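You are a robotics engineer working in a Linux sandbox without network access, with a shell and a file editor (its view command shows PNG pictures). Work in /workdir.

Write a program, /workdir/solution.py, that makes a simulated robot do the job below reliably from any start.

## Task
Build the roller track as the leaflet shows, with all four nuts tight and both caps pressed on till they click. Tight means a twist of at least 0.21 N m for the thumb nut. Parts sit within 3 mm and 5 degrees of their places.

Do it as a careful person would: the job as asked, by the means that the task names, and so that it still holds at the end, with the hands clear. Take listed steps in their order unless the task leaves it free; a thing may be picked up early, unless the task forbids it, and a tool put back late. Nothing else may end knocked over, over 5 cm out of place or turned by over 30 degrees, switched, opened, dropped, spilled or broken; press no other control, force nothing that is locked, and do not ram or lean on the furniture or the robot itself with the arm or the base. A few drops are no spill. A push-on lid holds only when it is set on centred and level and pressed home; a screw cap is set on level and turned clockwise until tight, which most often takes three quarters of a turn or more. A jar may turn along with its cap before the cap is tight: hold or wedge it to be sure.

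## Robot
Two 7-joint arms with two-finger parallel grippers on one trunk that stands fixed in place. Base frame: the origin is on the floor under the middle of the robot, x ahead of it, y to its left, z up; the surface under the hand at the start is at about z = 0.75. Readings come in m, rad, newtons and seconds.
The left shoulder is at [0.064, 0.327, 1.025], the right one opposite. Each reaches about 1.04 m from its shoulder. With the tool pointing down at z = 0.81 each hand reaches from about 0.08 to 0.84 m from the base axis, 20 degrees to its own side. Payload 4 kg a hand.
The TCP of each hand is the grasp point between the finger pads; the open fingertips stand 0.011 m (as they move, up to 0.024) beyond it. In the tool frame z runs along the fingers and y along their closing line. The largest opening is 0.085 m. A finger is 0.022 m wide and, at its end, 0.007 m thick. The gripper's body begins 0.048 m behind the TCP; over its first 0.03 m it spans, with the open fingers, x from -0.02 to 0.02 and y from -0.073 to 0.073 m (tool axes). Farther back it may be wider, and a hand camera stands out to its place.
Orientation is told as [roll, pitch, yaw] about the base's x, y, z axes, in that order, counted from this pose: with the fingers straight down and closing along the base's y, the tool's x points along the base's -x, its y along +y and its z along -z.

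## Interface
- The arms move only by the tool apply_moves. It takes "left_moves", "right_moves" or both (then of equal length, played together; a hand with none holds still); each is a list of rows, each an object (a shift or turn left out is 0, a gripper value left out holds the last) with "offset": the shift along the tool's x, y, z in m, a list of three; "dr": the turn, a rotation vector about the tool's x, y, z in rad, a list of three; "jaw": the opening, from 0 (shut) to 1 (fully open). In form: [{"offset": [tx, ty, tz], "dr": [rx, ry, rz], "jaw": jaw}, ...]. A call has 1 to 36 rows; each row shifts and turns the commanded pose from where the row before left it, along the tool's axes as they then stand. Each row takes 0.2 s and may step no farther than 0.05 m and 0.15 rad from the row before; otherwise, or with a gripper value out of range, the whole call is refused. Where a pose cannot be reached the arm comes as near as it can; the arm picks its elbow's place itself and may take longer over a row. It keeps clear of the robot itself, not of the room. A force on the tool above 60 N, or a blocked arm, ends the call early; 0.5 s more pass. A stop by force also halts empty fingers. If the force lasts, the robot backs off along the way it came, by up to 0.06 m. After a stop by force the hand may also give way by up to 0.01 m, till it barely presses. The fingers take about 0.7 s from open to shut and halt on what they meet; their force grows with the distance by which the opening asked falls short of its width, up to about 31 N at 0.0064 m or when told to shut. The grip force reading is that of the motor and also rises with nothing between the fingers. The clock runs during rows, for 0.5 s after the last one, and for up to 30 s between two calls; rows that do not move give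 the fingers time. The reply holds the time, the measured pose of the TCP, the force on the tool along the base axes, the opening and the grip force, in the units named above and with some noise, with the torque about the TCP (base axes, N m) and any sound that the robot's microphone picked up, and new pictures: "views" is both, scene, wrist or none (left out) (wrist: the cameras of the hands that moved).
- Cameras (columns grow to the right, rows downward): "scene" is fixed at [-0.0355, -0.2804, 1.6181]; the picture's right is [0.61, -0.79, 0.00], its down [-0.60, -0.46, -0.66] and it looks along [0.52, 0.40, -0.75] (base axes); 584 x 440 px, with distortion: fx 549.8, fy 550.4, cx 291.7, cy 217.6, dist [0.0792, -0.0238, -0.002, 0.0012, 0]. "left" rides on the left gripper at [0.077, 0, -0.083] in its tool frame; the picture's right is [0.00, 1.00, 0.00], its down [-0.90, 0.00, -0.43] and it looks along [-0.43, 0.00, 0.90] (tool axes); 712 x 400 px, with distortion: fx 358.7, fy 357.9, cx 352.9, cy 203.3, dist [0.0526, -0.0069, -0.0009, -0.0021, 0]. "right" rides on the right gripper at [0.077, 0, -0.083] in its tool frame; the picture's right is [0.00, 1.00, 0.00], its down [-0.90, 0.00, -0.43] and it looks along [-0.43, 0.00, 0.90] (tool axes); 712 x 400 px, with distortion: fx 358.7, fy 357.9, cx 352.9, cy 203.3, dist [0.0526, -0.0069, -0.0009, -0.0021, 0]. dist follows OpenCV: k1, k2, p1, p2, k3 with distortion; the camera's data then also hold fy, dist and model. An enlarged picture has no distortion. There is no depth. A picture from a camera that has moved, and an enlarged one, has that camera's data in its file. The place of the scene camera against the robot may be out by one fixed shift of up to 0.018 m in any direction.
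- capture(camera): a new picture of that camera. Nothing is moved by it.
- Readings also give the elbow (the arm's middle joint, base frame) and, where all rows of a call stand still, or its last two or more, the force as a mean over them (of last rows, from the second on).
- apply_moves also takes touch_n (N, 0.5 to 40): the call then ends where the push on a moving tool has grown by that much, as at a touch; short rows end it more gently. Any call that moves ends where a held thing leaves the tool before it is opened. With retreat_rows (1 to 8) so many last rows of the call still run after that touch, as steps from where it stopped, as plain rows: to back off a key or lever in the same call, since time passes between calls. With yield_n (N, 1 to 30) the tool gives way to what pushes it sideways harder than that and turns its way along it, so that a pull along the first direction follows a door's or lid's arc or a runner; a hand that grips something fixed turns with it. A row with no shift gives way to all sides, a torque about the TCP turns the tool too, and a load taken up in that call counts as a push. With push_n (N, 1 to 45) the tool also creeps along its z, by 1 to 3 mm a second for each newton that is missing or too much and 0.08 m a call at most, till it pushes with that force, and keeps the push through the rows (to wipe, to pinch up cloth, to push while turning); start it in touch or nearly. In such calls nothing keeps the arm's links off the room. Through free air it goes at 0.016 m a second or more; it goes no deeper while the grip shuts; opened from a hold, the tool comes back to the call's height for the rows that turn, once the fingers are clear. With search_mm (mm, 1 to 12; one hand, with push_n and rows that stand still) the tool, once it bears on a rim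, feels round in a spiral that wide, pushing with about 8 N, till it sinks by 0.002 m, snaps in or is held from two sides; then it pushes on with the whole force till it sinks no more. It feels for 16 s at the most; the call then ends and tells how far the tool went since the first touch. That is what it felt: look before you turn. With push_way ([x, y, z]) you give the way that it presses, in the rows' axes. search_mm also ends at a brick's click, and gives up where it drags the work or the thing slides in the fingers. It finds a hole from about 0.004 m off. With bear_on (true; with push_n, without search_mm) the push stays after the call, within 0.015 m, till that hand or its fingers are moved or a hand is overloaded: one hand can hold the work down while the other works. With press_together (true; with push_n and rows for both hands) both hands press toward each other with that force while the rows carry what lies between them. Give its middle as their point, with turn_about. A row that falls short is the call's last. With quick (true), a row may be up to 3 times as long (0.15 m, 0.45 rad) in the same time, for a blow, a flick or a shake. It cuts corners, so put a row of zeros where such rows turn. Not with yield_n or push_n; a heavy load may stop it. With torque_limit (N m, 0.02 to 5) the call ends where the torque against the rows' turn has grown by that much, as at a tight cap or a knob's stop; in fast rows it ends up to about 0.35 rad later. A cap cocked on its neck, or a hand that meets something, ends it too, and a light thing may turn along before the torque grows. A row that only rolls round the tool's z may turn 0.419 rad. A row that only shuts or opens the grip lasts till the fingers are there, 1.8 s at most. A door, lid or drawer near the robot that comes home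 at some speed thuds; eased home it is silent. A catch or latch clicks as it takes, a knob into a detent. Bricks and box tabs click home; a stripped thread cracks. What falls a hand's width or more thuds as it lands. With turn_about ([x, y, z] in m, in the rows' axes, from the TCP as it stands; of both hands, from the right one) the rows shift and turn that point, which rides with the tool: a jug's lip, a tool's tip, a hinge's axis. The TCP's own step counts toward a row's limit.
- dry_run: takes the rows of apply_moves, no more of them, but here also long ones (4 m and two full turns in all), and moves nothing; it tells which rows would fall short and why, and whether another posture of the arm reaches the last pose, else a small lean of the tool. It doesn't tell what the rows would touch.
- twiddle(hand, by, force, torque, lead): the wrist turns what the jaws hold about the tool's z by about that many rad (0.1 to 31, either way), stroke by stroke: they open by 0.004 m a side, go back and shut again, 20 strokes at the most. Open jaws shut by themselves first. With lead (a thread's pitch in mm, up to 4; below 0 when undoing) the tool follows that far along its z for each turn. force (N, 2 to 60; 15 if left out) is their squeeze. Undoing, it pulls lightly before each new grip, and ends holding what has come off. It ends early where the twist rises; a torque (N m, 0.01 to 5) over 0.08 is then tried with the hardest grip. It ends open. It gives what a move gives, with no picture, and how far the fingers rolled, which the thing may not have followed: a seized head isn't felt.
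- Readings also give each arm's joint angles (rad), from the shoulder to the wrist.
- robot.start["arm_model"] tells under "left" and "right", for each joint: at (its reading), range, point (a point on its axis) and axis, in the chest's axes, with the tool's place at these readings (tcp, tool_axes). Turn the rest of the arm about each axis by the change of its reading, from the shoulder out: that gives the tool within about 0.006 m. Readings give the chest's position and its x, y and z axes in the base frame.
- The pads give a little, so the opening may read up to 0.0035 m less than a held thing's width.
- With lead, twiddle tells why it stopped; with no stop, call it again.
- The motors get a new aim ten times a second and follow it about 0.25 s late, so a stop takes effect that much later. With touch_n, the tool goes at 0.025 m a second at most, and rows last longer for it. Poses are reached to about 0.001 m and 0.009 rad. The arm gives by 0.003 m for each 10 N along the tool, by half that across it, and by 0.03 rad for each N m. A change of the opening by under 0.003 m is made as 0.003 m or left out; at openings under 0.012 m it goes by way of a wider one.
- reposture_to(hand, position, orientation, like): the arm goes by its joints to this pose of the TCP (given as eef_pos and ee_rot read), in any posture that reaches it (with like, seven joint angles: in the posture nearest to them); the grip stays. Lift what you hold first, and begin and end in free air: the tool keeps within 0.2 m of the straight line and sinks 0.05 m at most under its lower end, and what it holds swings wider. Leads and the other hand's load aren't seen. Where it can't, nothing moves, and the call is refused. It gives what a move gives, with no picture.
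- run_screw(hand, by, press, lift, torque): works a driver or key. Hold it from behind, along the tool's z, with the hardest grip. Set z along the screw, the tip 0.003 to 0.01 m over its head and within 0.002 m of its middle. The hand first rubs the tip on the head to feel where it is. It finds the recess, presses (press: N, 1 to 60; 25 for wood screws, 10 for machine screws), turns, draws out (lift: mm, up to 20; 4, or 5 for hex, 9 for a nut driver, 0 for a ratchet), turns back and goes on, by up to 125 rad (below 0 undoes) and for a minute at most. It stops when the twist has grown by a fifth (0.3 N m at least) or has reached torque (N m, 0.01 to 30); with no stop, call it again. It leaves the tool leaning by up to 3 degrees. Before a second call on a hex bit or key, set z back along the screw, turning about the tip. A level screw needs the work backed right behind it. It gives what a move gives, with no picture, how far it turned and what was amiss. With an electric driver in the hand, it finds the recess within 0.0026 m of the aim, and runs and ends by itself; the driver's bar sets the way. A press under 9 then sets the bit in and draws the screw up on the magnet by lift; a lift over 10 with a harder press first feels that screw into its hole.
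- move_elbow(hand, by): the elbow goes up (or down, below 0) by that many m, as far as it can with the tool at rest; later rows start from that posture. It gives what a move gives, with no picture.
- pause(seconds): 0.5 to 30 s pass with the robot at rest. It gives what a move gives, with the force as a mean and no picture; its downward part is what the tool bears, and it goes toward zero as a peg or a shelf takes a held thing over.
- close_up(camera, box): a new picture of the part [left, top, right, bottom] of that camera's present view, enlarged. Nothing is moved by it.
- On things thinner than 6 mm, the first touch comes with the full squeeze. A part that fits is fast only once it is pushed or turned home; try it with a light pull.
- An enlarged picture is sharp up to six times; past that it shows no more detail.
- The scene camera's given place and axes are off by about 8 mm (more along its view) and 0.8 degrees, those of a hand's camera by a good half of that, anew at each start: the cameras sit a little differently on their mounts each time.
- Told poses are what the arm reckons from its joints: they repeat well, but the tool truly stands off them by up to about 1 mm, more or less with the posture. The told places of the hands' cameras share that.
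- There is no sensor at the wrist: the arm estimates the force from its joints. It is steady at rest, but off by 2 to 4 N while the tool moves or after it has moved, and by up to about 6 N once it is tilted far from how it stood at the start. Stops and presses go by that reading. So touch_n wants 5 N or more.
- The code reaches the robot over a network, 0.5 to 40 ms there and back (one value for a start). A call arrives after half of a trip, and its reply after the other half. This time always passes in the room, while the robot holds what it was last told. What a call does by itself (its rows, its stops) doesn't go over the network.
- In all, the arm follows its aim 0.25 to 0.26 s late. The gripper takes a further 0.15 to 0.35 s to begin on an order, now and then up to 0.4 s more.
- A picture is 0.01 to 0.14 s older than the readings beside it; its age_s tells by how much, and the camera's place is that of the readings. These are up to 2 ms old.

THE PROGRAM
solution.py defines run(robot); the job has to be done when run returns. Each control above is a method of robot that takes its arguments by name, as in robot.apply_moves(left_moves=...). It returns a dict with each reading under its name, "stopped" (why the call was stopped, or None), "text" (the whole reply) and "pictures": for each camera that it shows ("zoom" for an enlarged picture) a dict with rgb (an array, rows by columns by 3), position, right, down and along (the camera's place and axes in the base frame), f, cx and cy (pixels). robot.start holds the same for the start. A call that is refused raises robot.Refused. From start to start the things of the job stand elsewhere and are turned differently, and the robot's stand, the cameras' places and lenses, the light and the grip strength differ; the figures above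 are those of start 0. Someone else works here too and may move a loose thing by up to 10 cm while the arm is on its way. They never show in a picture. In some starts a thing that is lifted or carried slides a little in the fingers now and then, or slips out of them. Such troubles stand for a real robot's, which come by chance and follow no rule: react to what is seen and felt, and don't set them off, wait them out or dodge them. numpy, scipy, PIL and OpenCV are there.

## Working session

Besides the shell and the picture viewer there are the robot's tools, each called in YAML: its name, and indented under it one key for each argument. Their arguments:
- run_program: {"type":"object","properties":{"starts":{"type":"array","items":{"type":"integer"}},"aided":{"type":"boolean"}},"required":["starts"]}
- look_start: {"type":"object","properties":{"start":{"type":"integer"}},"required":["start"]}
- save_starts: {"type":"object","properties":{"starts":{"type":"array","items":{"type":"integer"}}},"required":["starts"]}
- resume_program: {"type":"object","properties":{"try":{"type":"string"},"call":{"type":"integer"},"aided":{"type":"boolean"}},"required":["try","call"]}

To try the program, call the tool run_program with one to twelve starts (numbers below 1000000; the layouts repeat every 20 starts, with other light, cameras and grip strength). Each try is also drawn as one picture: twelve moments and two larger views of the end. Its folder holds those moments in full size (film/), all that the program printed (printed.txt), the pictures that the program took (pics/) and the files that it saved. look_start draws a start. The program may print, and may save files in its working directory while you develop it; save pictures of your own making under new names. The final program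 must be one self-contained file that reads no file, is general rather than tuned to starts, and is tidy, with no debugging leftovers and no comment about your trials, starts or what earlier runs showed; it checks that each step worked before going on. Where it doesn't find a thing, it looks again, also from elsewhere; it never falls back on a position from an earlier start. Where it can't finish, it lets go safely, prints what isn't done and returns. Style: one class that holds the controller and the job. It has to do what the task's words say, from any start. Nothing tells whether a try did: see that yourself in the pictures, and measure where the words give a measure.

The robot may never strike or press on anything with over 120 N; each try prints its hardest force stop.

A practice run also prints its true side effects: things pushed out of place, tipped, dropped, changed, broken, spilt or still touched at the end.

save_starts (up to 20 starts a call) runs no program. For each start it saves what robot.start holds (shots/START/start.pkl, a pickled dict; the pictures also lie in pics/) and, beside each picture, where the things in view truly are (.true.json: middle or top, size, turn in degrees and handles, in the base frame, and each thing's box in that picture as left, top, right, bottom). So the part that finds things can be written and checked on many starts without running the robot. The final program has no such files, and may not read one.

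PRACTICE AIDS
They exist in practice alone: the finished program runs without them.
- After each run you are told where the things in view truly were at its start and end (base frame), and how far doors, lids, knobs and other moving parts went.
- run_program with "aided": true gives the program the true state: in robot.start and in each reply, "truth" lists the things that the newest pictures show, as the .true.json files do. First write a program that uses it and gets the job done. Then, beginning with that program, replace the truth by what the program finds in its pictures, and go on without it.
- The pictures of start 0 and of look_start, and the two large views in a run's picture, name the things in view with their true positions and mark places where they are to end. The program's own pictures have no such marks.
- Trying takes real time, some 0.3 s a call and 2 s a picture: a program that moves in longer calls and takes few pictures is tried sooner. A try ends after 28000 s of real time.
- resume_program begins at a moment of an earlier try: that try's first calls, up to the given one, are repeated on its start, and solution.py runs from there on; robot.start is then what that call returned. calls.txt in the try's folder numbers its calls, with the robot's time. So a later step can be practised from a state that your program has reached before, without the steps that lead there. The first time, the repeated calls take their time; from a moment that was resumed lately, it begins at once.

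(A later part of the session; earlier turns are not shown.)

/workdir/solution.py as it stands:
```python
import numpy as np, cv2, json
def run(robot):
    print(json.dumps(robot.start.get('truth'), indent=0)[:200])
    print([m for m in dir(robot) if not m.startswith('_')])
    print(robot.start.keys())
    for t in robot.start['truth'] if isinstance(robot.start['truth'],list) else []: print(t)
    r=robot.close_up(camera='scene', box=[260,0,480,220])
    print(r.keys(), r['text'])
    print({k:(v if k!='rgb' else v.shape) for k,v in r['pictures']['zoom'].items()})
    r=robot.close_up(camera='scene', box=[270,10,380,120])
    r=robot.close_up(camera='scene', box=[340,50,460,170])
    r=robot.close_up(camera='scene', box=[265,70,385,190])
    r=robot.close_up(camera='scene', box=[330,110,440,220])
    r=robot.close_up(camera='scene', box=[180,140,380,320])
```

View /tmp/a.png

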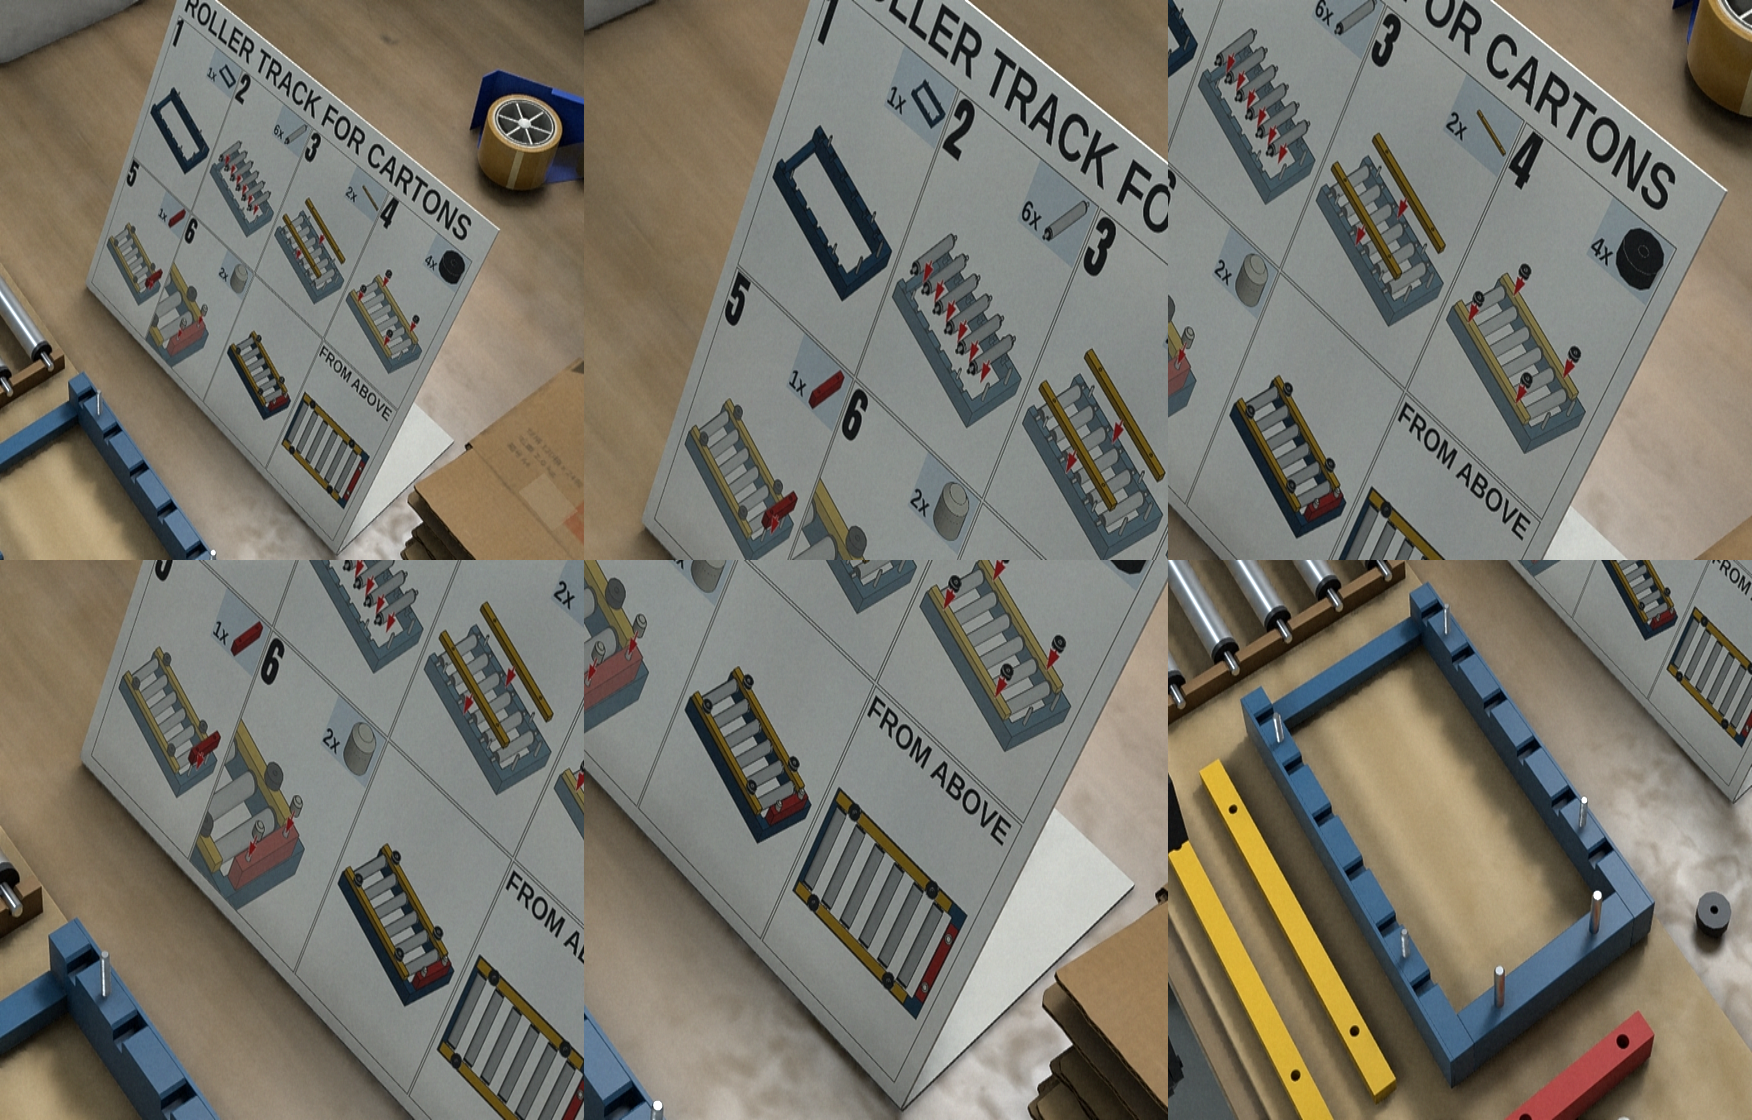

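```bash
cd /workdir; python3 - <<'E'
import pickle,json,numpy as np
np.set_printoptions(precision=3,suppress=True,linewidth=200)
for i in range(20):
    s=pickle.load(open(f'shots/{i}/start.pkl','rb'))
    fr=[t for t in json.load(open(f'shots/{i}/pics/000_scene.true.json'))['things'] if t['name']=='track frame'][0]
    print(i,fr['centre'][:2],'chest',s['chest position'],'L',s['arm_model']['left']['point'][1],s['left_eef_pos'],s['left_ee_rot'],np.array(s['left_joint angles']))
    print('      ','R',s['arm_model']['right']['point'][1],s['right_eef_pos'],s['right_ee_rot'],np.array(s['right_joint angles']), 'cam',s['pictures']['scene']['position'],s['pictures']['scene']['f'],s['pictures']['left']['f'],s['pictures']['left']['rgb'].shape,s['pictures']['scene']['rgb'].shape)
E
```

```text
0 [0.51, 0.125] chest [0.0001, 0.0001, 1.0249] L [0.0644, 0.3269, 0.0] [0.4754, 0.3502, 1.0151] [0.002, -0.002, 0.0] [ 2.194 -0.686  1.646  1.649  0.689  1.463  2.525]
       R [0.0615, -0.3352, 0.0] [0.4503, -0.0946, 1.0909] [0.0, 0.0, -0.002] [ 0.274  0.377 -0.414  1.281  0.148  1.515  2.471] cam [-0.035 -0.28   1.618] 549.8 358.7 (400, 712, 3) (440, 584, 3)
1 [0.56, 0.075] chest [0.0001, 0.0, 1.0248] L [0.059, 0.3353, 0.0] [0.4256, 0.1741, 1.0697] [0.0, 0.002, 0.004] [-0.19   0.302 -0.798  1.52   0.216  1.412  2.519]
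       R [0.0581, -0.335, 0.0] [0.4928, -0.229, 1.0278] [0.0, 0.0, 0.0] [-0.368  0.501 -0.946  1.477  0.408  1.372  2.541] cam [0.12  0.705 1.409] 438.9 358.7 (400, 712, 3) (440, 584, 3)
2 [0.71, -0.025] chest [-0.0, -0.0001, 1.0248] L [0.0615, 0.3352, 0.0] [0.4511, 0.0906, 1.0656] [0.0, 0.0, 0.0] [ 0.284  0.387 -0.401  1.344  0.15   1.44   2.463]
       R [0.0586, -0.3352, 0.0] [0.4195, -0.1886, 1.0844] [0.002, -0.002, -0.002] [-0.258  0.267 -0.826  1.515  0.195  1.443  2.567] cam [ 0.393 -0.528  1.64 ] 501.4 358.7 (400, 712, 3) (440, 584, 3)
3 [0.66, 0.075] chest [0.0, -0.0, 1.0248] L [0.0589, 0.3353, 0.0] [0.4122, 0.2036, 1.0772] [0.0, 0.0, -0.002] [-0.202  0.209 -0.675  1.573  0.133  1.407  2.66 ]
       R [0.059, -0.3353, 0.0] [0.5066, -0.1969, 1.0136] [0.002, -0.001, -0.002] [-0.19   0.511 -0.771  1.436  0.358  1.335  2.541] cam [0.505 0.737 1.569] 439.6 358.7 (400, 712, 3) (440, 584, 3)
4 [0.71, -0.075] chest [0.0, -0.0001, 1.0249] L [0.0597, 0.3354, 0.0] [0.4384, 0.1385, 1.0565] [0.0, 0.0, 0.0] [-0.054  0.37  -0.752  1.475  0.253  1.396  2.433]
       R [0.0571, -0.3345, 0.0] [0.4802, -0.2562, 1.0207] [0.0, -0.004, 0.0] [-0.569  0.579 -1.223  1.55   0.552  1.398  2.445] cam [ 0.345 -0.667  1.546] 516.8 358.7 (400, 712, 3) (440, 584, 3)
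5 [0.668, 0.078] chest [0.0001, -0.0001, 1.0247] L [0.0638, 0.3262, 0.0] [0.4612, 0.2859, 1.0984] [0.002, 0.0, -0.002] [ 2.351 -0.737  1.382  1.47   0.74   1.773  2.292]
       R [0.0606, -0.3353, 0.0] [0.4425, -0.1239, 1.0747] [0.0, 0.0, 0.0] [ 0.117  0.347 -0.545  1.396  0.178  1.449  2.484] cam [0.29  0.709 1.531] 429.2 358.7 (400, 712, 3) (440, 584, 3)
6 [0.71, -0.025] chest [0.0001, -0.0, 1.0248] L [0.0593, 0.3353, 0.0] [0.5049, 0.1996, 1.0332] [-0.002, 0.0, 0.0] [-0.129  0.461 -0.649  1.403  0.278  1.37   2.618]
       R [0.0569, -0.3344, 0.0] [0.4076, -0.2133, 1.1021] [0.0, -0.002, 0.0] [-0.606  0.349 -1.293  1.515  0.337  1.529  2.456] cam [0.546 0.55  1.616] 433.5 358.7 (400, 712, 3) (440, 584, 3)
7 [0.51, 0.025] chest [-0.0001, -0.0001, 1.0248] L [0.0607, 0.3353, 0.0] [0.4404, 0.1321, 1.1048] [0.0, 0.0, 0.0] [ 0.124  0.319 -0.513  1.33   0.155  1.532  2.522]
       R [0.0574, -0.3347, 0.0] [0.4157, -0.1962, 1.0944] [0.0, 0.0, 0.0] [-0.506  0.382 -1.248  1.497  0.361  1.52   2.405] cam [0.204 0.563 1.587] 433.9 358.7 (400, 712, 3) (440, 584, 3)
8 [0.51, 0.025] chest [0.0, -0.0001, 1.0247] L [0.0602, 0.3354, 0.0] [0.4133, 0.2003, 1.1] [0.002, 0.0, -0.003] [ 0.035  0.173 -0.382  1.506  0.065  1.475  2.724]
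       R [0.0595, -0.3354, 0.0] [0.4328, -0.1554, 1.074] [0.0, 0.0, -0.002] [-0.093  0.325 -0.738  1.468  0.218  1.435  2.491] cam [0.101 1.153 2.074] 585.8 358.7 (400, 712, 3) (440, 584, 3)
9 [0.664, 0.079] chest [-0.0001, -0.0, 1.0249] L [0.0566, 0.3342, 0.0] [0.4048, 0.2191, 1.0949] [0.0, -0.002, 0.0] [-0.681  0.471 -1.517  1.548  0.471  1.566  2.311]
       R [0.0604, -0.3354, 0.0] [0.4391, -0.1364, 1.1137] [0.0, 0.0, 0.0] [ 0.072  0.319 -0.581  1.311  0.175  1.56   2.51 ] cam [0.51  0.743 1.524] 417.8 358.7 (400, 712, 3) (440, 584, 3)
10 [0.56, 0.125] chest [0.0, 0.0002, 1.0248] L [0.0641, 0.3334, 0.0] [0.4465, 0.3095, 1.0942] [0.0, 0.0, 0.002] [ 0.878  0.258  1.089  1.529 -0.229  1.491 -2.927]
       R [0.0605, -0.3354, 0.0] [0.44, -0.134, 1.1083] [0.0, -0.002, -0.002] [ 0.098  0.319 -0.55   1.323  0.166  1.543  2.512] cam [0.099 1.019 1.671] 585.8 358.7 (400, 712, 3) (440, 584, 3)
11 [0.51, -0.075] chest [-0.0002, 0.0002, 1.0249] L [0.0621, 0.335, 0.0] [0.5407, 0.0539, 1.0814] [0.0, 0.002, 0.0] [ 0.394  0.628 -0.288  0.885  0.168  1.649  2.525]
       R [0.0621, -0.3349, 0.0] [0.5118, -0.4354, 1.0649] [0.0, -0.002, 0.0] [ 0.401  0.497  1.058  1.363 -0.429  1.522 -2.52 ] cam [0.272 0.676 1.427] 453.9 358.7 (400, 712, 3) (440, 584, 3)
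12 [0.61, -0.025] chest [0.0, 0.0001, 1.0247] L [0.0615, 0.3352, 0.0] [0.4505, 0.0933, 1.0896] [0.0, 0.0, 0.0] [ 0.286  0.377 -0.396  1.281  0.143  1.511  2.475]
       R [0.0567, -0.3342, 0.0] [0.4016, -0.2238, 1.1088] [0.0, 0.0, 0.0] [-0.672  0.326 -1.323  1.518  0.316  1.541  2.494] cam [ 0.451 -0.634  1.591] 403.5 358.7 (400, 712, 3) (440, 584, 3)
13 [0.56, 0.025] chest [0.0003, -0.0001, 1.0249] L [0.0585, 0.3352, 0.0] [0.4317, 0.1584, 1.067] [0.0, 0.0, 0.0] [-0.281  0.414 -1.059  1.489  0.361  1.449  2.356]
       R [0.0589, -0.3353, 0.0] [0.4247, -0.1766, 1.0628] [0.0, -0.002, 0.0] [-0.202  0.3   -0.803  1.546  0.218  1.388  2.524] cam [0.2   0.673 1.513] 476.4 358.7 (400, 712, 3) (440, 584, 3)
14 [0.56, 0.125] chest [-0.0001, -0.0001, 1.0247] L [0.0561, 0.3337, 0.0] [0.4522, 0.3021, 1.0382] [0.0, -0.002, 0.002] [-0.81   0.667 -1.539  1.609  0.668  1.52   2.381]
       R [0.0607, -0.3353, 0.0] [0.4438, -0.121, 1.1028] [0.0, 0.0, 0.0] [ 0.14   0.342 -0.532  1.309  0.171  1.534  2.489] cam [0.142 0.385 2.091] 585.8 358.7 (400, 712, 3) (440, 584, 3)
15 [0.61, -0.025] chest [0.0001, 0.0, 1.0246] L [0.0594, 0.3353, 0.0] [0.5072, 0.1955, 1.0474] [0.0, -0.002, 0.0] [-0.112  0.459 -0.644  1.354  0.272  1.415  2.616]
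       R [0.0579, -0.335, 0.0] [0.4972, -0.2208, 1.0633] [0.002, -0.002, -0.002] [-0.398  0.55  -1.11   1.365  0.489  1.515  2.466] cam [0.215 0.292 2.076] 581.8 358.7 (400, 712, 3) (440, 584, 3)
16 [0.614, -0.008] chest [-0.0002, -0.0002, 1.0247] L [0.0605, 0.3353, 0.0] [0.437, 0.1419, 1.0866] [0.0, 0.0, 0.0] [ 0.094  0.304 -0.511  1.407  0.148  1.47   2.541]
       R [0.0573, -0.3347, 0.0] [0.4824, -0.2501, 1.0701] [0.0, 0.002, -0.003] [-0.517  0.515 -1.164  1.412  0.469  1.517  2.517] cam [0.354 0.167 1.788] 518.2 358.7 (400, 712, 3) (440, 584, 3)
17 [0.56, 0.025] chest [-0.0001, -0.0002, 1.0247] L [0.0596, 0.3354, 0.0] [0.4271, 0.1686, 1.0905] [-0.002, 0.004, 0.0] [-0.072  0.272 -0.646  1.454  0.159  1.471  2.569]
       R [0.0569, -0.3344, 0.0] [0.4064, -0.2155, 1.1048] [0.0, 0.0, 0.0] [-0.618  0.344 -1.299  1.511  0.332  1.536  2.464] cam [ 0.203 -0.001  1.84 ] 458.0 358.7 (400, 712, 3) (440, 584, 3)
18 [0.61, 0.075] chest [-0.0001, -0.0001, 1.0248] L [0.0585, 0.3352, 0.0] [0.4705, 0.273, 1.0178] [0.0, 0.0, 0.002] [-0.276  0.335 -0.56   1.604  0.185  1.257  2.822]
       R [0.0585, -0.3352, 0.0] [0.5014, -0.2101, 1.0248] [0.0, -0.002, -0.002] [-0.284  0.517 -0.892  1.44   0.403  1.374  2.52 ] cam [0.5   0.716 1.537] 433.5 358.7 (400, 712, 3) (440, 584, 3)
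19 [0.61, 0.075] chest [-0.0, 0.0001, 1.0249] L [0.059, 0.3353, 0.0] [0.5079, 0.1935, 1.0527] [0.0, 0.0, 0.0] [-0.197  0.503 -0.82   1.333  0.363  1.456  2.539]
       R [0.06, -0.3354, 0.0] [0.4358, -0.1466, 1.0932] [0.0, 0.0, -0.002] [-0.009  0.318 -0.654  1.395  0.192  1.494  2.506] cam [0.341 0.7   1.551] 441.3 358.7 (400, 712, 3) (440, 584, 3)
```

look_start:
  start: 4

```text
time: 0.0
left_eef_pos: [0.4384, 0.1385, 1.0565]
left_ee_rot: [0.0, 0.0, 0.0]
left_force: [0.0, 0.0, 0.0]
left_moment: [0.0, 0.0, 0.0]
left_width: 0.0851
left_grasp_force: 0.0
left_joint angles: [-0.054, 0.37, -0.752, 1.475, 0.253, 1.396, 2.433]
left_elbow: [0.208, 0.345, 1.4189]
right_eef_pos: [0.4802, -0.2562, 1.0207]
right_ee_rot: [0.0, -0.004, 0.0]
right_force: [0.0, 0.0, 0.0]
right_moment: [0.0, 0.0, 0.0]
right_width: 0.0851
right_grasp_force: 0.0
right_joint angles: [-0.569, 0.579, -1.223, 1.55, 0.552, 1.398, 2.445]
right_elbow: [0.2438, -0.46, 1.3802]
chest position: [0.0, -0.0001, 1.0249]
chest axes: [[1.0, -0.0002, 0.0], [0.0002, 1.0, 0.0], [0.0, 0.0, 1.0]]
pictures: runs/003_start4/pics/000_scene.png, runs/003_start4/pics/000_right.png, runs/003_start4/pics/000_left.png
```

View /workdir/runs/003_start4/pics/000_scene.png

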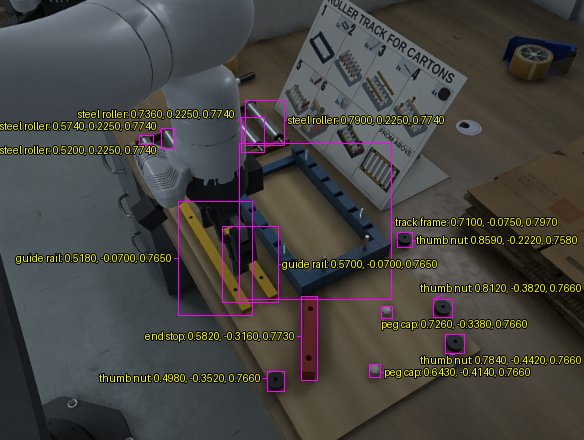

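View /workdir/runs/002_start2/film.png

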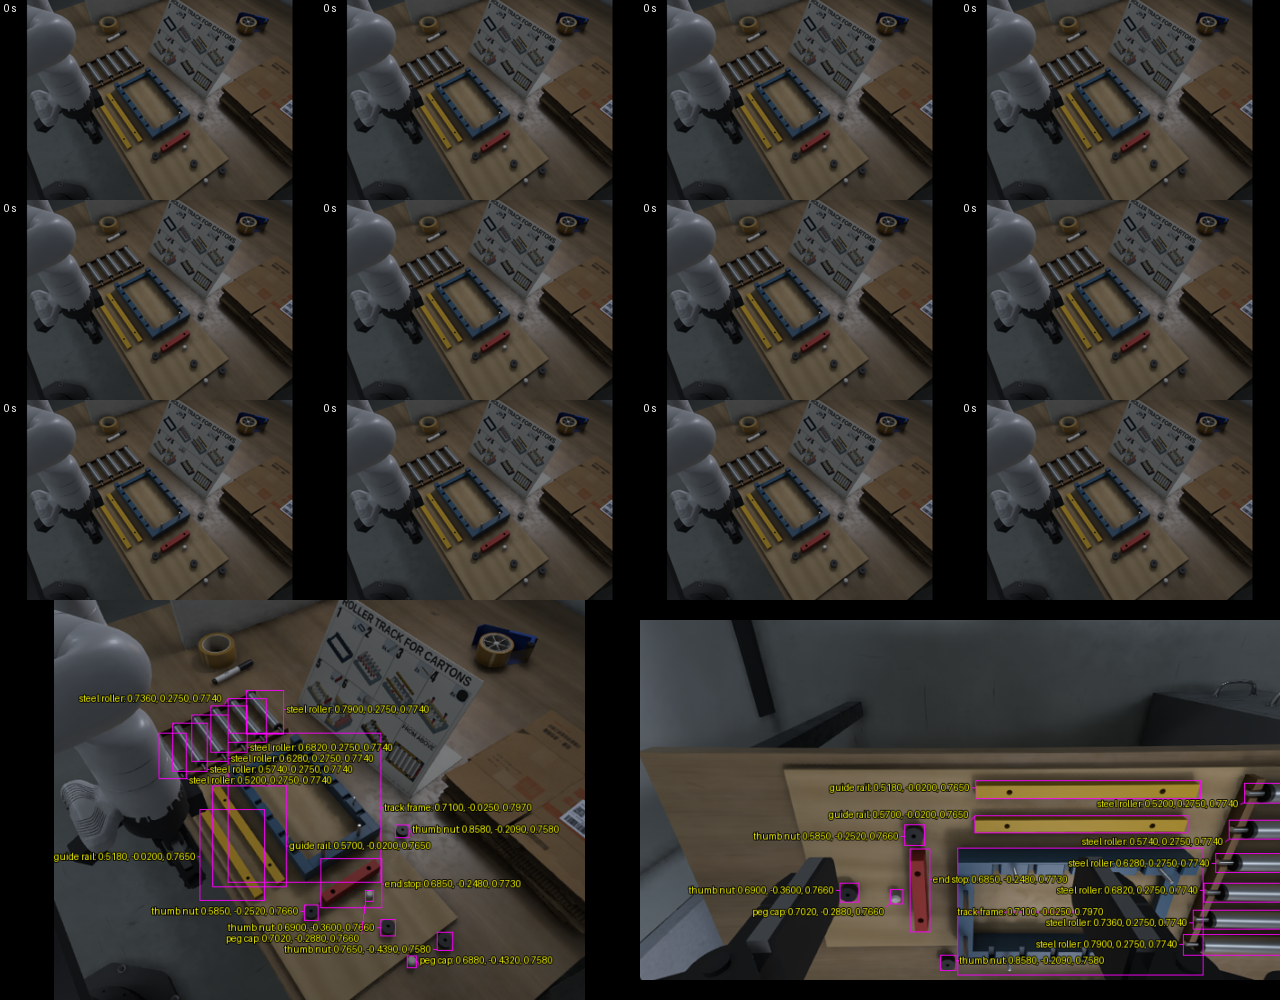

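```bash
mkdir -p /workdir/dev; cd /workdir; cat > dev/base.py <<'E'
import numpy as np, cv2, json, pickle, time, os
from scipy.spatial.transform import Rotation as Rot
np.set_printoptions(precision=4, suppress=True, linewidth=200)
R0 = np.diag([-1., 1., -1.])
def ori(yaw=0, pitch=0, roll=0):
    return Rot.from_euler('xyz', [roll, pitch, yaw]).as_matrix() @ R0
class B:
    def __init__(s, robot):
        s.r = robot; s.last = robot.start; s.log = []
        s.truth = robot.start.get('truth')
    def call(s, name, quiet=False, **k):
        t = time.time()
        r = getattr(s.r, name)(**k)
        if 'left_eef_pos' in r or 'right_eef_pos' in r:
            s.last = {**s.last, **r}
        if r.get('truth'): s.truth = r['truth']
        if r.get('pictures'):
            s.log.append({**{a: b for a, b in s.last.items() if a not in ('pictures', 'arm_model')}, 'pictures': r['pictures'], 'call': name, 'args': k})
        s.dt = time.time() - t
        return r
    def pose(s, h):
        return np.array(s.last[h + '_eef_pos']), Rot.from_euler('xyz', s.last[h + '_ee_rot']).as_matrix() @ R0
    def rows(s, p, R, p1, R1, step=0.04, rstep=0.14, jaw=None):
        rv = Rot.from_matrix(R.T @ R1).as_rotvec()
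        n = max(1, int(np.ceil(max(np.linalg.norm(p1 - p) / step, np.linalg.norm(rv) / rstep))))
        out = []
        for i in range(n):
            Ri = R @ Rot.from_rotvec(rv * i / n).as_matrix()
            row = {'offset': (Ri.T @ (p1 - p) / n).tolist(), 'dr': (rv / n).tolist()}
            if jaw is not None: row['jaw'] = jaw
            out.append(row)
        return out
    def go(s, h, p1, R1=None, step=0.04, jaw=None, show=True, **k):
        p, R = s.pose(h)
        if R1 is None: R1 = R
        p1 = np.array(p1, float)
        rows = s.rows(p, R, p1, R1, step, jaw=jaw)
        while rows:
            r = s.call('apply_moves', **{h + '_moves': rows[:36]}, **k)
            rows = rows[36:]
            if r['stopped']: break
        if show: s.show(h, p1, R1, r)
        return r
    def show(s, h, p1=None, R1=None, r=None):
        p, R = s.pose(h); L = s.last
        e = '' if p1 is None else f'err {(p - p1) * 1000} {Rot.from_matrix(R @ R1.T).as_rotvec()}'
        print(f"t{L['time']} ({s.dt:.1f}s) {h} p {p} {e} F {L[h + '_force']} M {L[h + '_moment']} w {L[h + '_width']} g {L[h + '_grasp_force']} q {L[h + '_joint angles']} stop {r and r['stopped']} {s.extra(r)}")
    def extra(s, r):
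        if r is None: return ''
        return ' | '.join(l for l in r['text'].split('\n') if not l.startswith(('left_', 'right_', 'time', 'chest')))
    def jaw(s, h, w):
        r = s.call('apply_moves', **{h + '_moves': [{'jaw': float(np.clip(w / 0.085, 0, 1))}]})
        s.show(h, r=r); return r
    def pic(s, h): return s.call('capture', camera=h)['pictures'][h]
    def zoom(s, h, box): return s.call('close_up', camera=h, box=[int(b) for b in box])['pictures']['zoom']
    def save(s, name='log.pkl'): pickle.dump(s.log, open(name, 'wb'))
    def things(s, name): return [t for t in s.truth if t['name'] == name]
E
cat > dev/e1.py <<'E'
def run(robot):
    b = B(robot)
    print(os.getcwd(), os.listdir('.'), os.cpu_count())
    f = np.array(b.things('track frame')[0]['centre'])
    b.go('left', [0.35, 0.45, 1.05], ori())
    print(b.last['text'])
    for (dx, dy, z, yaw) in [(0.0, 0, 1.0, 0), (-0.04, -0.1, 0.9, 0), (0.08, -0.1, 0.9, 0), (0.08, 0.1, 0.9, 0), (-0.04, 0.1, 0.9, 0), (0, 0, 0.95, 1.2), (0, -0.1, 0.92, 1.57), (-0.15, 0, 0.92, 0), (-0.1, -0.25, 0.85, 0), (0.08, -0.33, 0.85, 0)]:
        b.go('right', [f[0] + dx, f[1] + dy, z], ori(yaw))
        t = time.time(); b.pic('right'); print('pic', time.time() - t)
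    t = time.time(); z = b.zoom('right', [200, 50, 500, 220]); print('zoom', time.time() - t, z['rgb'].shape)
    b.go('left', [0.45, 0.42, 0.9], ori())
    b.pic('left')
    b.jaw('left', 0.0); b.pic('left')
    b.jaw('left', 0.03); b.pic('left')
    # drift test
    for i in range(3):
        r = b.call('apply_moves', left_moves=[{}]); b.show('left', r=r)
    r = b.call('dry_run', right_moves=[{'offset': [-0.3, 0, 0]}]); print(r['text'], r.keys())
    b.save()
E
cat dev/base.py dev/e1.py > solution.py
```

```text
(no output)
```

run_program:
  starts: [0]
  aided: true

```text
start 0: the program ran to its end; ended at 31 s after 32 calls; force stops 0; side effects: none; picture: runs/004_start0/film.png
truly, at the start (base frame, m): track frame middle [0.51, 0.125, 0.797], turned -90.0 degrees; steel roller middle [0.32, 0.425, 0.774], turned 0.0 degrees; steel roller middle [0.374, 0.425, 0.774], turned 0.0 degrees; steel roller middle [0.428, 0.425, 0.774], turned 0.0 degrees; steel roller middle [0.482, 0.425, 0.774], turned 0.0 degrees; steel roller middle [0.536, 0.425, 0.774], turned 0.0 degrees; steel roller middle [0.59, 0.425, 0.774], turned 0.0 degrees; guide rail middle [0.37, 0.13, 0.765], turned -90.0 degrees; guide rail middle [0.318, 0.13, 0.765], turned -90.0 degrees; end stop middle [0.378, -0.102, 0.773], turned -101.0 degrees; thumb nut middle [0.363, -0.17, 0.766], turned 109.0 degrees; thumb nut middle [0.626, -0.27, 0.762], turned -45.0 degrees; peg cap middle [0.657, -0.069, 0.758], turned 140.0 degrees; thumb nut middle [0.579, -0.155, 0.766], turned 29.0 degrees; thumb nut middle [0.506, -0.291, 0.758], turned 33.0 degrees; peg cap middle [0.551, -0.252, 0.766], turned 159.0 degrees
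truly, at the end (base frame, m): track frame middle [0.51, 0.125, 0.797], turned -90.0 degrees; steel roller middle [0.32, 0.425, 0.774], turned 0.0 degrees; steel roller middle [0.374, 0.425, 0.774], turned 0.0 degrees; steel roller middle [0.428, 0.425, 0.774], turned 0.0 degrees; steel roller middle [0.482, 0.425, 0.774], turned 0.0 degrees; steel roller middle [0.536, 0.425, 0.774], turned 0.0 degrees; steel roller middle [0.59, 0.425, 0.774], turned 0.0 degrees; guide rail middle [0.37, 0.13, 0.765], turned -90.0 degrees; guide rail middle [0.318, 0.13, 0.765], turned -90.0 degrees; end stop middle [0.378, -0.102, 0.773], turned -101.0 degrees; thumb nut middle [0.363, -0.17, 0.766], turned 109.0 degrees; thumb nut middle [0.626, -0.27, 0.762], turned -45.0 degrees; peg cap middle [0.657, -0.069, 0.758], turned 140.0 degrees; thumb nut middle [0.579, -0.155, 0.766], turned 29.0 degrees; thumb nut middle [0.506, -0.291, 0.758], turned 33.0 degrees; peg cap middle [0.551, -0.252, 0.766], turned 159.0 degrees
.002] F [0.0, 1.1, 0.1] M [-0.23, 0.11, -0.15] w 0.0852 g 0.1 q [0.424, 1.196, -1.604, 1.309, 1.22, 1.696, 1.382] stop None right joints allow a turn about the tool's z of: [5.934, -1.745]
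pic 0.7309980392456055
t21.8 (1.9s) right p [ 0.4111 -0.1243  0.8491] err [ 1.1  0.7 -0.9] [0.002 0.005 0.002] F [-1.1, 1.2, 0.8] M [-0.13, -0.18, -0.05] w 0.0852 g 0.1 q [-0.237, 1.3, -1.696, 1.897, 1.269, 1.597, 1.463] stop None right joints allow a turn about the tool's z of: [6.283, -1.571]
pic 0.6495466232299805
t23.5 (1.1s) right p [ 0.5893 -0.2057  0.8498] err [-0.7 -0.7 -0.2] [ 0.002  0.004 -0.004] F [-0.2, -0.5, 0.7] M [0.05, -0.04, -0.07] w 0.0852 g 0.1 q [-0.346, 1.37, -1.662, 1.396, 1.384, 1.691, 2.065] stop None right joints allow a turn about the tool's z of: [6.283, -0.873]
pic 0.6123418807983398
zoom 0.6124670505523682 (398, 712, 3)
t25.8 (1.6s) left p [0.4488 0.4207 0.9001] err [-1.2  0.7  0.1] [ 0.    -0.002  0.   ] F [-0.6, -0.8, 0.4] M [-0.12, -0.21, -0.1] w 0.0852 g 0.0 q [2.037, -0.845, 1.723, 1.918, 0.901, 1.232, 2.505] stop None left joints allow a turn about the tool's z of: [0.873, -6.283]
t27.5 (1.1s) left p [0.4485 0.4208 0.9002]  F [0.1, -1.1, 0.3] M [-0.11, -0.08, -0.09] w 0.0 g 16.5 q [2.039, -0.846, 1.723, 1.913, 0.897, 1.237, 2.508] stop None left joints allow a turn about the tool's z of: [0.873, -6.283]
t28.9 (0.9s) left p [0.4485 0.4208 0.9002]  F [0.3, -1.2, 0.3] M [-0.16, -0.07, -0.09] w 0.03 g 0.1 q [2.039, -0.846, 1.723, 1.913, 0.897, 1.237, 2.508] stop None left joints allow a turn about the tool's z of: [0.873, -6.283]
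t29.6 (0.5s) left p [0.4485 0.4208 0.9002]  F [0.2, -1.2, 0.3] M [-0.13, -0.06, -0.11] w 0.03 g 0.1 q [2.039, -0.846, 1.723, 1.913, 0.897, 1.237, 2.508] stop None left joints allow a turn about the tool's z of: [0.873, -6.283]
t30.4 (0.5s) left p [0.4485 0.4208 0.9002]  F [0.3, -1.3, 0.3] M [-0.1, -0.04, -0.1] w 0.03 g 0.0 q [2.039, -0.846, 1.723, 1.913, 0.897, 1.237, 2.508] stop None left joints allow a turn about the tool's z of: [0.873, -6.283]
t31.1 (0.5s) left p [0.4485 0.4208 0.9002]  F [0.3, -1.2, 0.4] M [-0.11, -0.09, -0.11] w 0.03 g 0.1 q [2.039, -0.846, 1.723, 1.913, 0.897, 1.237, 2.508] stop None left joints allow a turn about the tool's z of: [0.873, -6.283]
right hand would fall short: row 1 (row 1: joint 4 at its end (1 is at the shoulder); short by 0.116 m and 0.0 rad; no clear posture reaches the last pose from here) dict_keys(['stopped', 'text', 'right hand would fall short', 'truth', 'pictures'])
```

```bash
cd /workdir; ls runs/004_start0 runs/004_start0/pics | tr '\n' ' '; head -c 4500 runs/004_start0/printed.txt | cut -c1-330; cat > dev/mont.py <<'E'
import sys,cv2,numpy as np
def mont(ims,cols,out,gain=1.0,size=None):
    if size is None: size=(max(i.shape[1] for i in ims),max(i.shape[0] for i in ims))
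    o=[]
    for i in ims:
        s=min(size[0]/i.shape[1],size[1]/i.shape[0])
        if abs(s-1)>.02: i=cv2.resize(i,None,fx=s,fy=s,interpolation=cv2.INTER_AREA if s<1 else cv2.INTER_CUBIC)
        c=np.zeros((size[1],size[0],3),'uint8'); i=i[:size[1],:size[0]]; c[:i.shape[0],:i.shape[1]]=i; o.append(c)
    while len(o)%cols: o.append(np.zeros_like(o[0]))
    g=np.vstack([np.hstack(o[k:k+cols]) for k in range(0,len(o),cols)])
    cv2.imwrite(out,np.clip(g*gain,0,255).astype('uint8'))
if __name__=='__main__':
    cols=int(sys.argv[1]); gain=float(sys.argv[2]); ims=[]
    for f in sys.argv[3:]:
        i=cv2.imread(f); cv2.putText(i,f.split('/')[-1][:-4],(3,14),0,.5,(0,255,0),1); ims.append(i)
    mont(ims,cols,'/tmp/a.png',gain)
E
python3 dev/mont.py 2 1.4 $(ls runs/004_start0/pics/*right.png | sed -n 2,9p)
```

```text
runs/004_start0: calls.txt film film.png log.pkl pics printed.txt solution.py  runs/004_start0/pics: 000_left.json 000_left.png 000_right.json 000_right.png 000_scene.json 000_scene.png 003_right.json 003_right.png 006_right.json 006_right.png 008_right.json 008_right.png 010_right.json 010_right.png 013_right.json 013_right.png 015_right.json 015_right.png 017_right.json 017_right.png 020_right.json 020_right.png 022_right.json 022_right.png 024_right.json 024_right.png 025_zoom.json 025_zoom.png 028_left.json 028_left.png 030_left.json 030_left.png 032_left.json 032_left.png /workdir/runs/004_start0 ['.link', 'solution.py', 'printed.txt', 'pics'] 2
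t2.3 (1.5s) left p [0.3504 0.4499 1.05  ] err [ 0.4 -0.1  0. ] [ 0.002 -0.002  0.   ] F [0.3, -1.3, -1.0] M [0.13, 0.16, -0.08] w 0.0852 g 0.0 q [1.557, -0.661, 1.223, 1.847, 0.618, 1.557, 2.716] stop None left joints allow a turn about the tool's z of: [0.873, -6.283]
time: 2.3
left_eef_pos: [0.3504, 0.4499, 1.05]
left_ee_rot: [0.002, -0.002, 0.0]
left_force: [0.3, -1.3, -1.0]
left_moment: [0.13, 0.16, -0.08]
left_width: 0.0852
left_grasp_force: 0.0
left_joint angles: [1.557, -0.661, 1.223, 1.847, 0.618, 1.557, 2.716]
left_elbow: [0.0659, 0.5841, 1.36]
right_eef_pos: [0.4502, -0.0947, 1.091]
right_ee_rot: [0.0, 0.0, -0.002]
right_force: [-0.2, 0.7, 0.5]
right_moment: [-0.13, 0.05, 0.01]
right_width: 0.0852
right_grasp_force: 0.1
right_joint angles: [0.274, 0.375, -0.414, 1.281, 0.148, 1.515, 2.471]
right_elbow: [0.2078, -0.2949, 1.417]
left joints allow a turn about the tool's z of: [0.873, -6.283]
chest position: [0.0001, 0.0001, 1.0249]
chest axes: [[1.0, 0.0, 0.0], [0.0, 1.0, 0.0], [0.0, 0.0, 1.0]]
t5.0 (1.7s) right p [0.5101 0.1245 1.0011] err [ 0.1 -0.5  1.1] [ 0.     0.    -0.002] F [-1.2, 0.0, 0.7] M [-0.06, -0.13, -0.17] w 0.0852 g 0.0 q [0.688, 0.911, -0.37, 0.613, 0.291, 1.648, 2.243] stop None right joints allow a turn about the tool's z of: [5.585, -0.873]
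pic 0.5417096614837646
t6.5 (0.9s) right p [0.4706 0.0246 0.9006] err [ 0.6 -0.4  0.6] [ 0.002 -0.002 -0.002] F [0.5, -0.2, 1.8] M [-0.01, 0.19, -0.06] w 0.0852 g 0.0 q [0.487, 0.714, -0.403, 1.361, 0.29, 1.122, 2.213] stop None right joints allow a turn about the tool's z of: [6.109, -1.222]
pic 1.102872371673584
t8.4 (1.3s) right p [0.59   0.0266 0.8984] err [ 0.   1.6 -1.6] [ 0.    -0.002  0.007] F [-0.8, -0.5, 2.1] M [0.12, -0.04, -0.09] w 0.0852 g 0.1 q [0.456, 0.942, -0.363, 0.887, 0.3, 1.353, 2.407] stop None right joints allow a turn about the tool's z of: [5.934, -0.698]
pic 0.6437373161315918
t10.8 (1.6s) right p [0.5887 0.1476 0.8982] err [ -1.3 -77.4  -1.8] [ 0.    -0.002  0.   ] F [-1.0, 1.8, -0.5] M [-0.23, -0.12, -0.14] w 0.0852 g 0.1 q [0.728, 1.307, -0.307, 0.04, 0.305, 1.792, 2.4] stop None right hand out of reach, approached as far as the arm can: row 4 (row 4: joint 4 at its end (1 is at the shoulder); shor
pic 0.6275937557220459
t12.4 (1.1s) right p [0.4692 0.2246 0.9005] err [-0.8 -0.4  0.5] [ 0.    -0.002  0.   ] F [-1.3, 0.0, 0.4] M [0.03, -0.04, -0.12] w 0.0852 g 0.2 q [0.869, 1.117, -0.314, 0.483, 0.283, 1.562, 2.128] stop None right joints allow a turn about the tool's z of: [5.411, -0.873]
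pic 0.7443091869354248
t15.4 (2.0s) right p [0.5103 0.1263 0.9481] err [ 0.3  1.3 -1.9] [ 0.0033  0.003  -0.023 ] F [0.0, 0.3, 0.5] M [0.0, 0.01, -0.07] w 0.0852 g 0.0 q [0.473, 1.258, -1.67, 0.747, 1.419, 1.864, 3.06] stop None right joints allow a turn about the tool's z of: [6.283, 0.0]
pic 0.5272738933563232
t16.7 (0.9s) right p [0.5105 0.1139 0.9446] err [ 0.5 88.9 24.6] [ 0.0005  0.003  -0.361 ] F [-0.5, 0.4, 1.5] M [0.0, -0.03, -0.16] w 0.0852 g 0.2 q [0.464, 1.361, -1.965, 0.812, 1.686, 1.998, 3.058] stop None right hand out of reach, approached as far as the arm can: row 1 (row 1: joint 7 at its end (1 is at the shoulder); shor
pic 0.5352556705474854
t19.1 (1.5s) right p [0.3596 0.1245 0.9206] err [-0.4 -0.5  0.6] [ 0.    -0.005  0.002] F [0.0, 1.1, 0.1] M [-0.23, 0.11, -0.15] w 0.0852 g 0.1 q [0.424, 1.196, -1.604, 1.309, 1.22, 1.696, 1.382] stop None right joints allow a turn about the tool's z of: [5.934, -1.745]
pic 0.7309980392456055
t21.8 (1.9s) right p [ 0.4111 -0.1243  0.8491] err [ 1.1  0.7 -0.9] [0.002 0.005 0.002] F [-1.1, 1.2, 0.8] M [-0.13, -0.18, -0.05] w 0.0852 g 0.1 q [-0.237, 1.3, -1.696, 1.897, 1.269, 1.597, 1.463] stop None right joints allow a turn about the tool's z of: [6.283, -1.571]
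pic 0.6495466232299805
t23.5 (1.1s) right p [ 0.5893 -0.2057  0.8498] err [-0.7 -0.7 -0.2] [ 0.002  0.004 -0.004] F [-0.2, -0.5, 0.7] M [0.05, -0.04, -0.07] w 0.0852 g 0.1 q [-0.346, 1.37, -1.662, 1.396, 1.384, 1.691, 2.065] stop None right joints allow a turn about the tool's z of: [6.283, -0.873]
pic 0.6123418807983398
zoom 0.6124670505523682 (398, 712, 3)
t25.8 (1.6s) left p [0.4488 0.4207 0.9001] err [-1.2  0.7  0.1] [ 0.    -0.002  0.   ] F [-0.6, -0.8, 0.4] M [-0.12, -0
```

View /tmp/a.png

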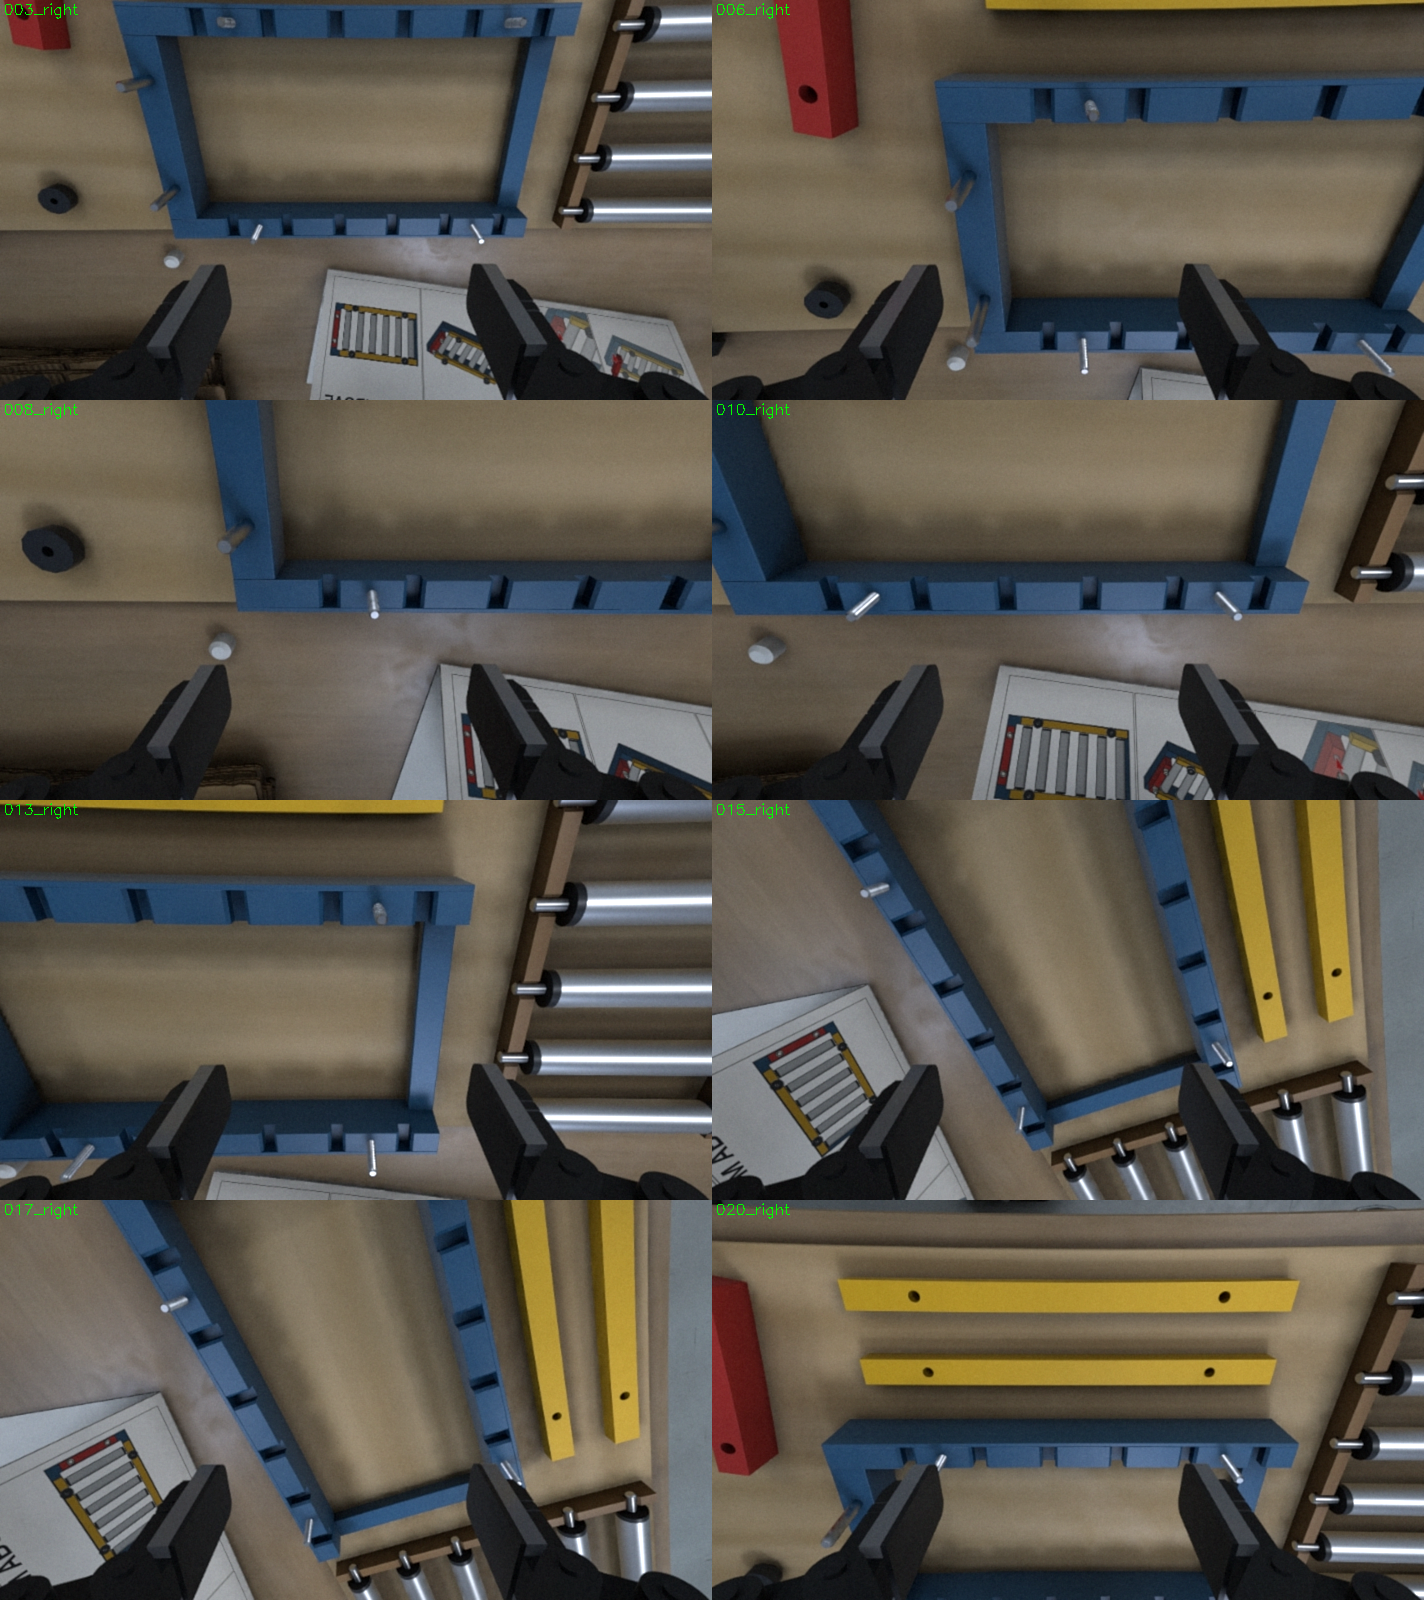

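```bash
cd /workdir; P=runs/004_start0/pics; python3 dev/mont.py 2 1.5 $P/022_right.png $P/024_right.png $P/025_zoom.png $P/028_left.png $P/030_left.png $P/032_left.png; cat $P/024_right.json; echo; cat $P/025_zoom.json
```

```text
{"position": [0.5127, -0.2062, 0.9326], "right": [0.0025, 1.0, 0.0028], "down": [0.9044, -0.0035, 0.4268], "along": [0.4268, 0.0015, -0.9044], "f": 358.7, "cx": 352.9, "cy": 203.3, "fy": 357.9, "dist": [0.0526, -0.0069, -0.0009, -0.0021, 0], "model": "radial", "age_s": 0.047}
{"position": [0.5126, -0.2061, 0.9324], "right": [0.0026, 1.0, 0.0026], "down": [0.9042, -0.0034, 0.4272], "along": [0.4272, 0.0013, -0.9042], "f": 845.2, "cx": 361.7, "cy": 358.2, "age_s": 0.02}
```

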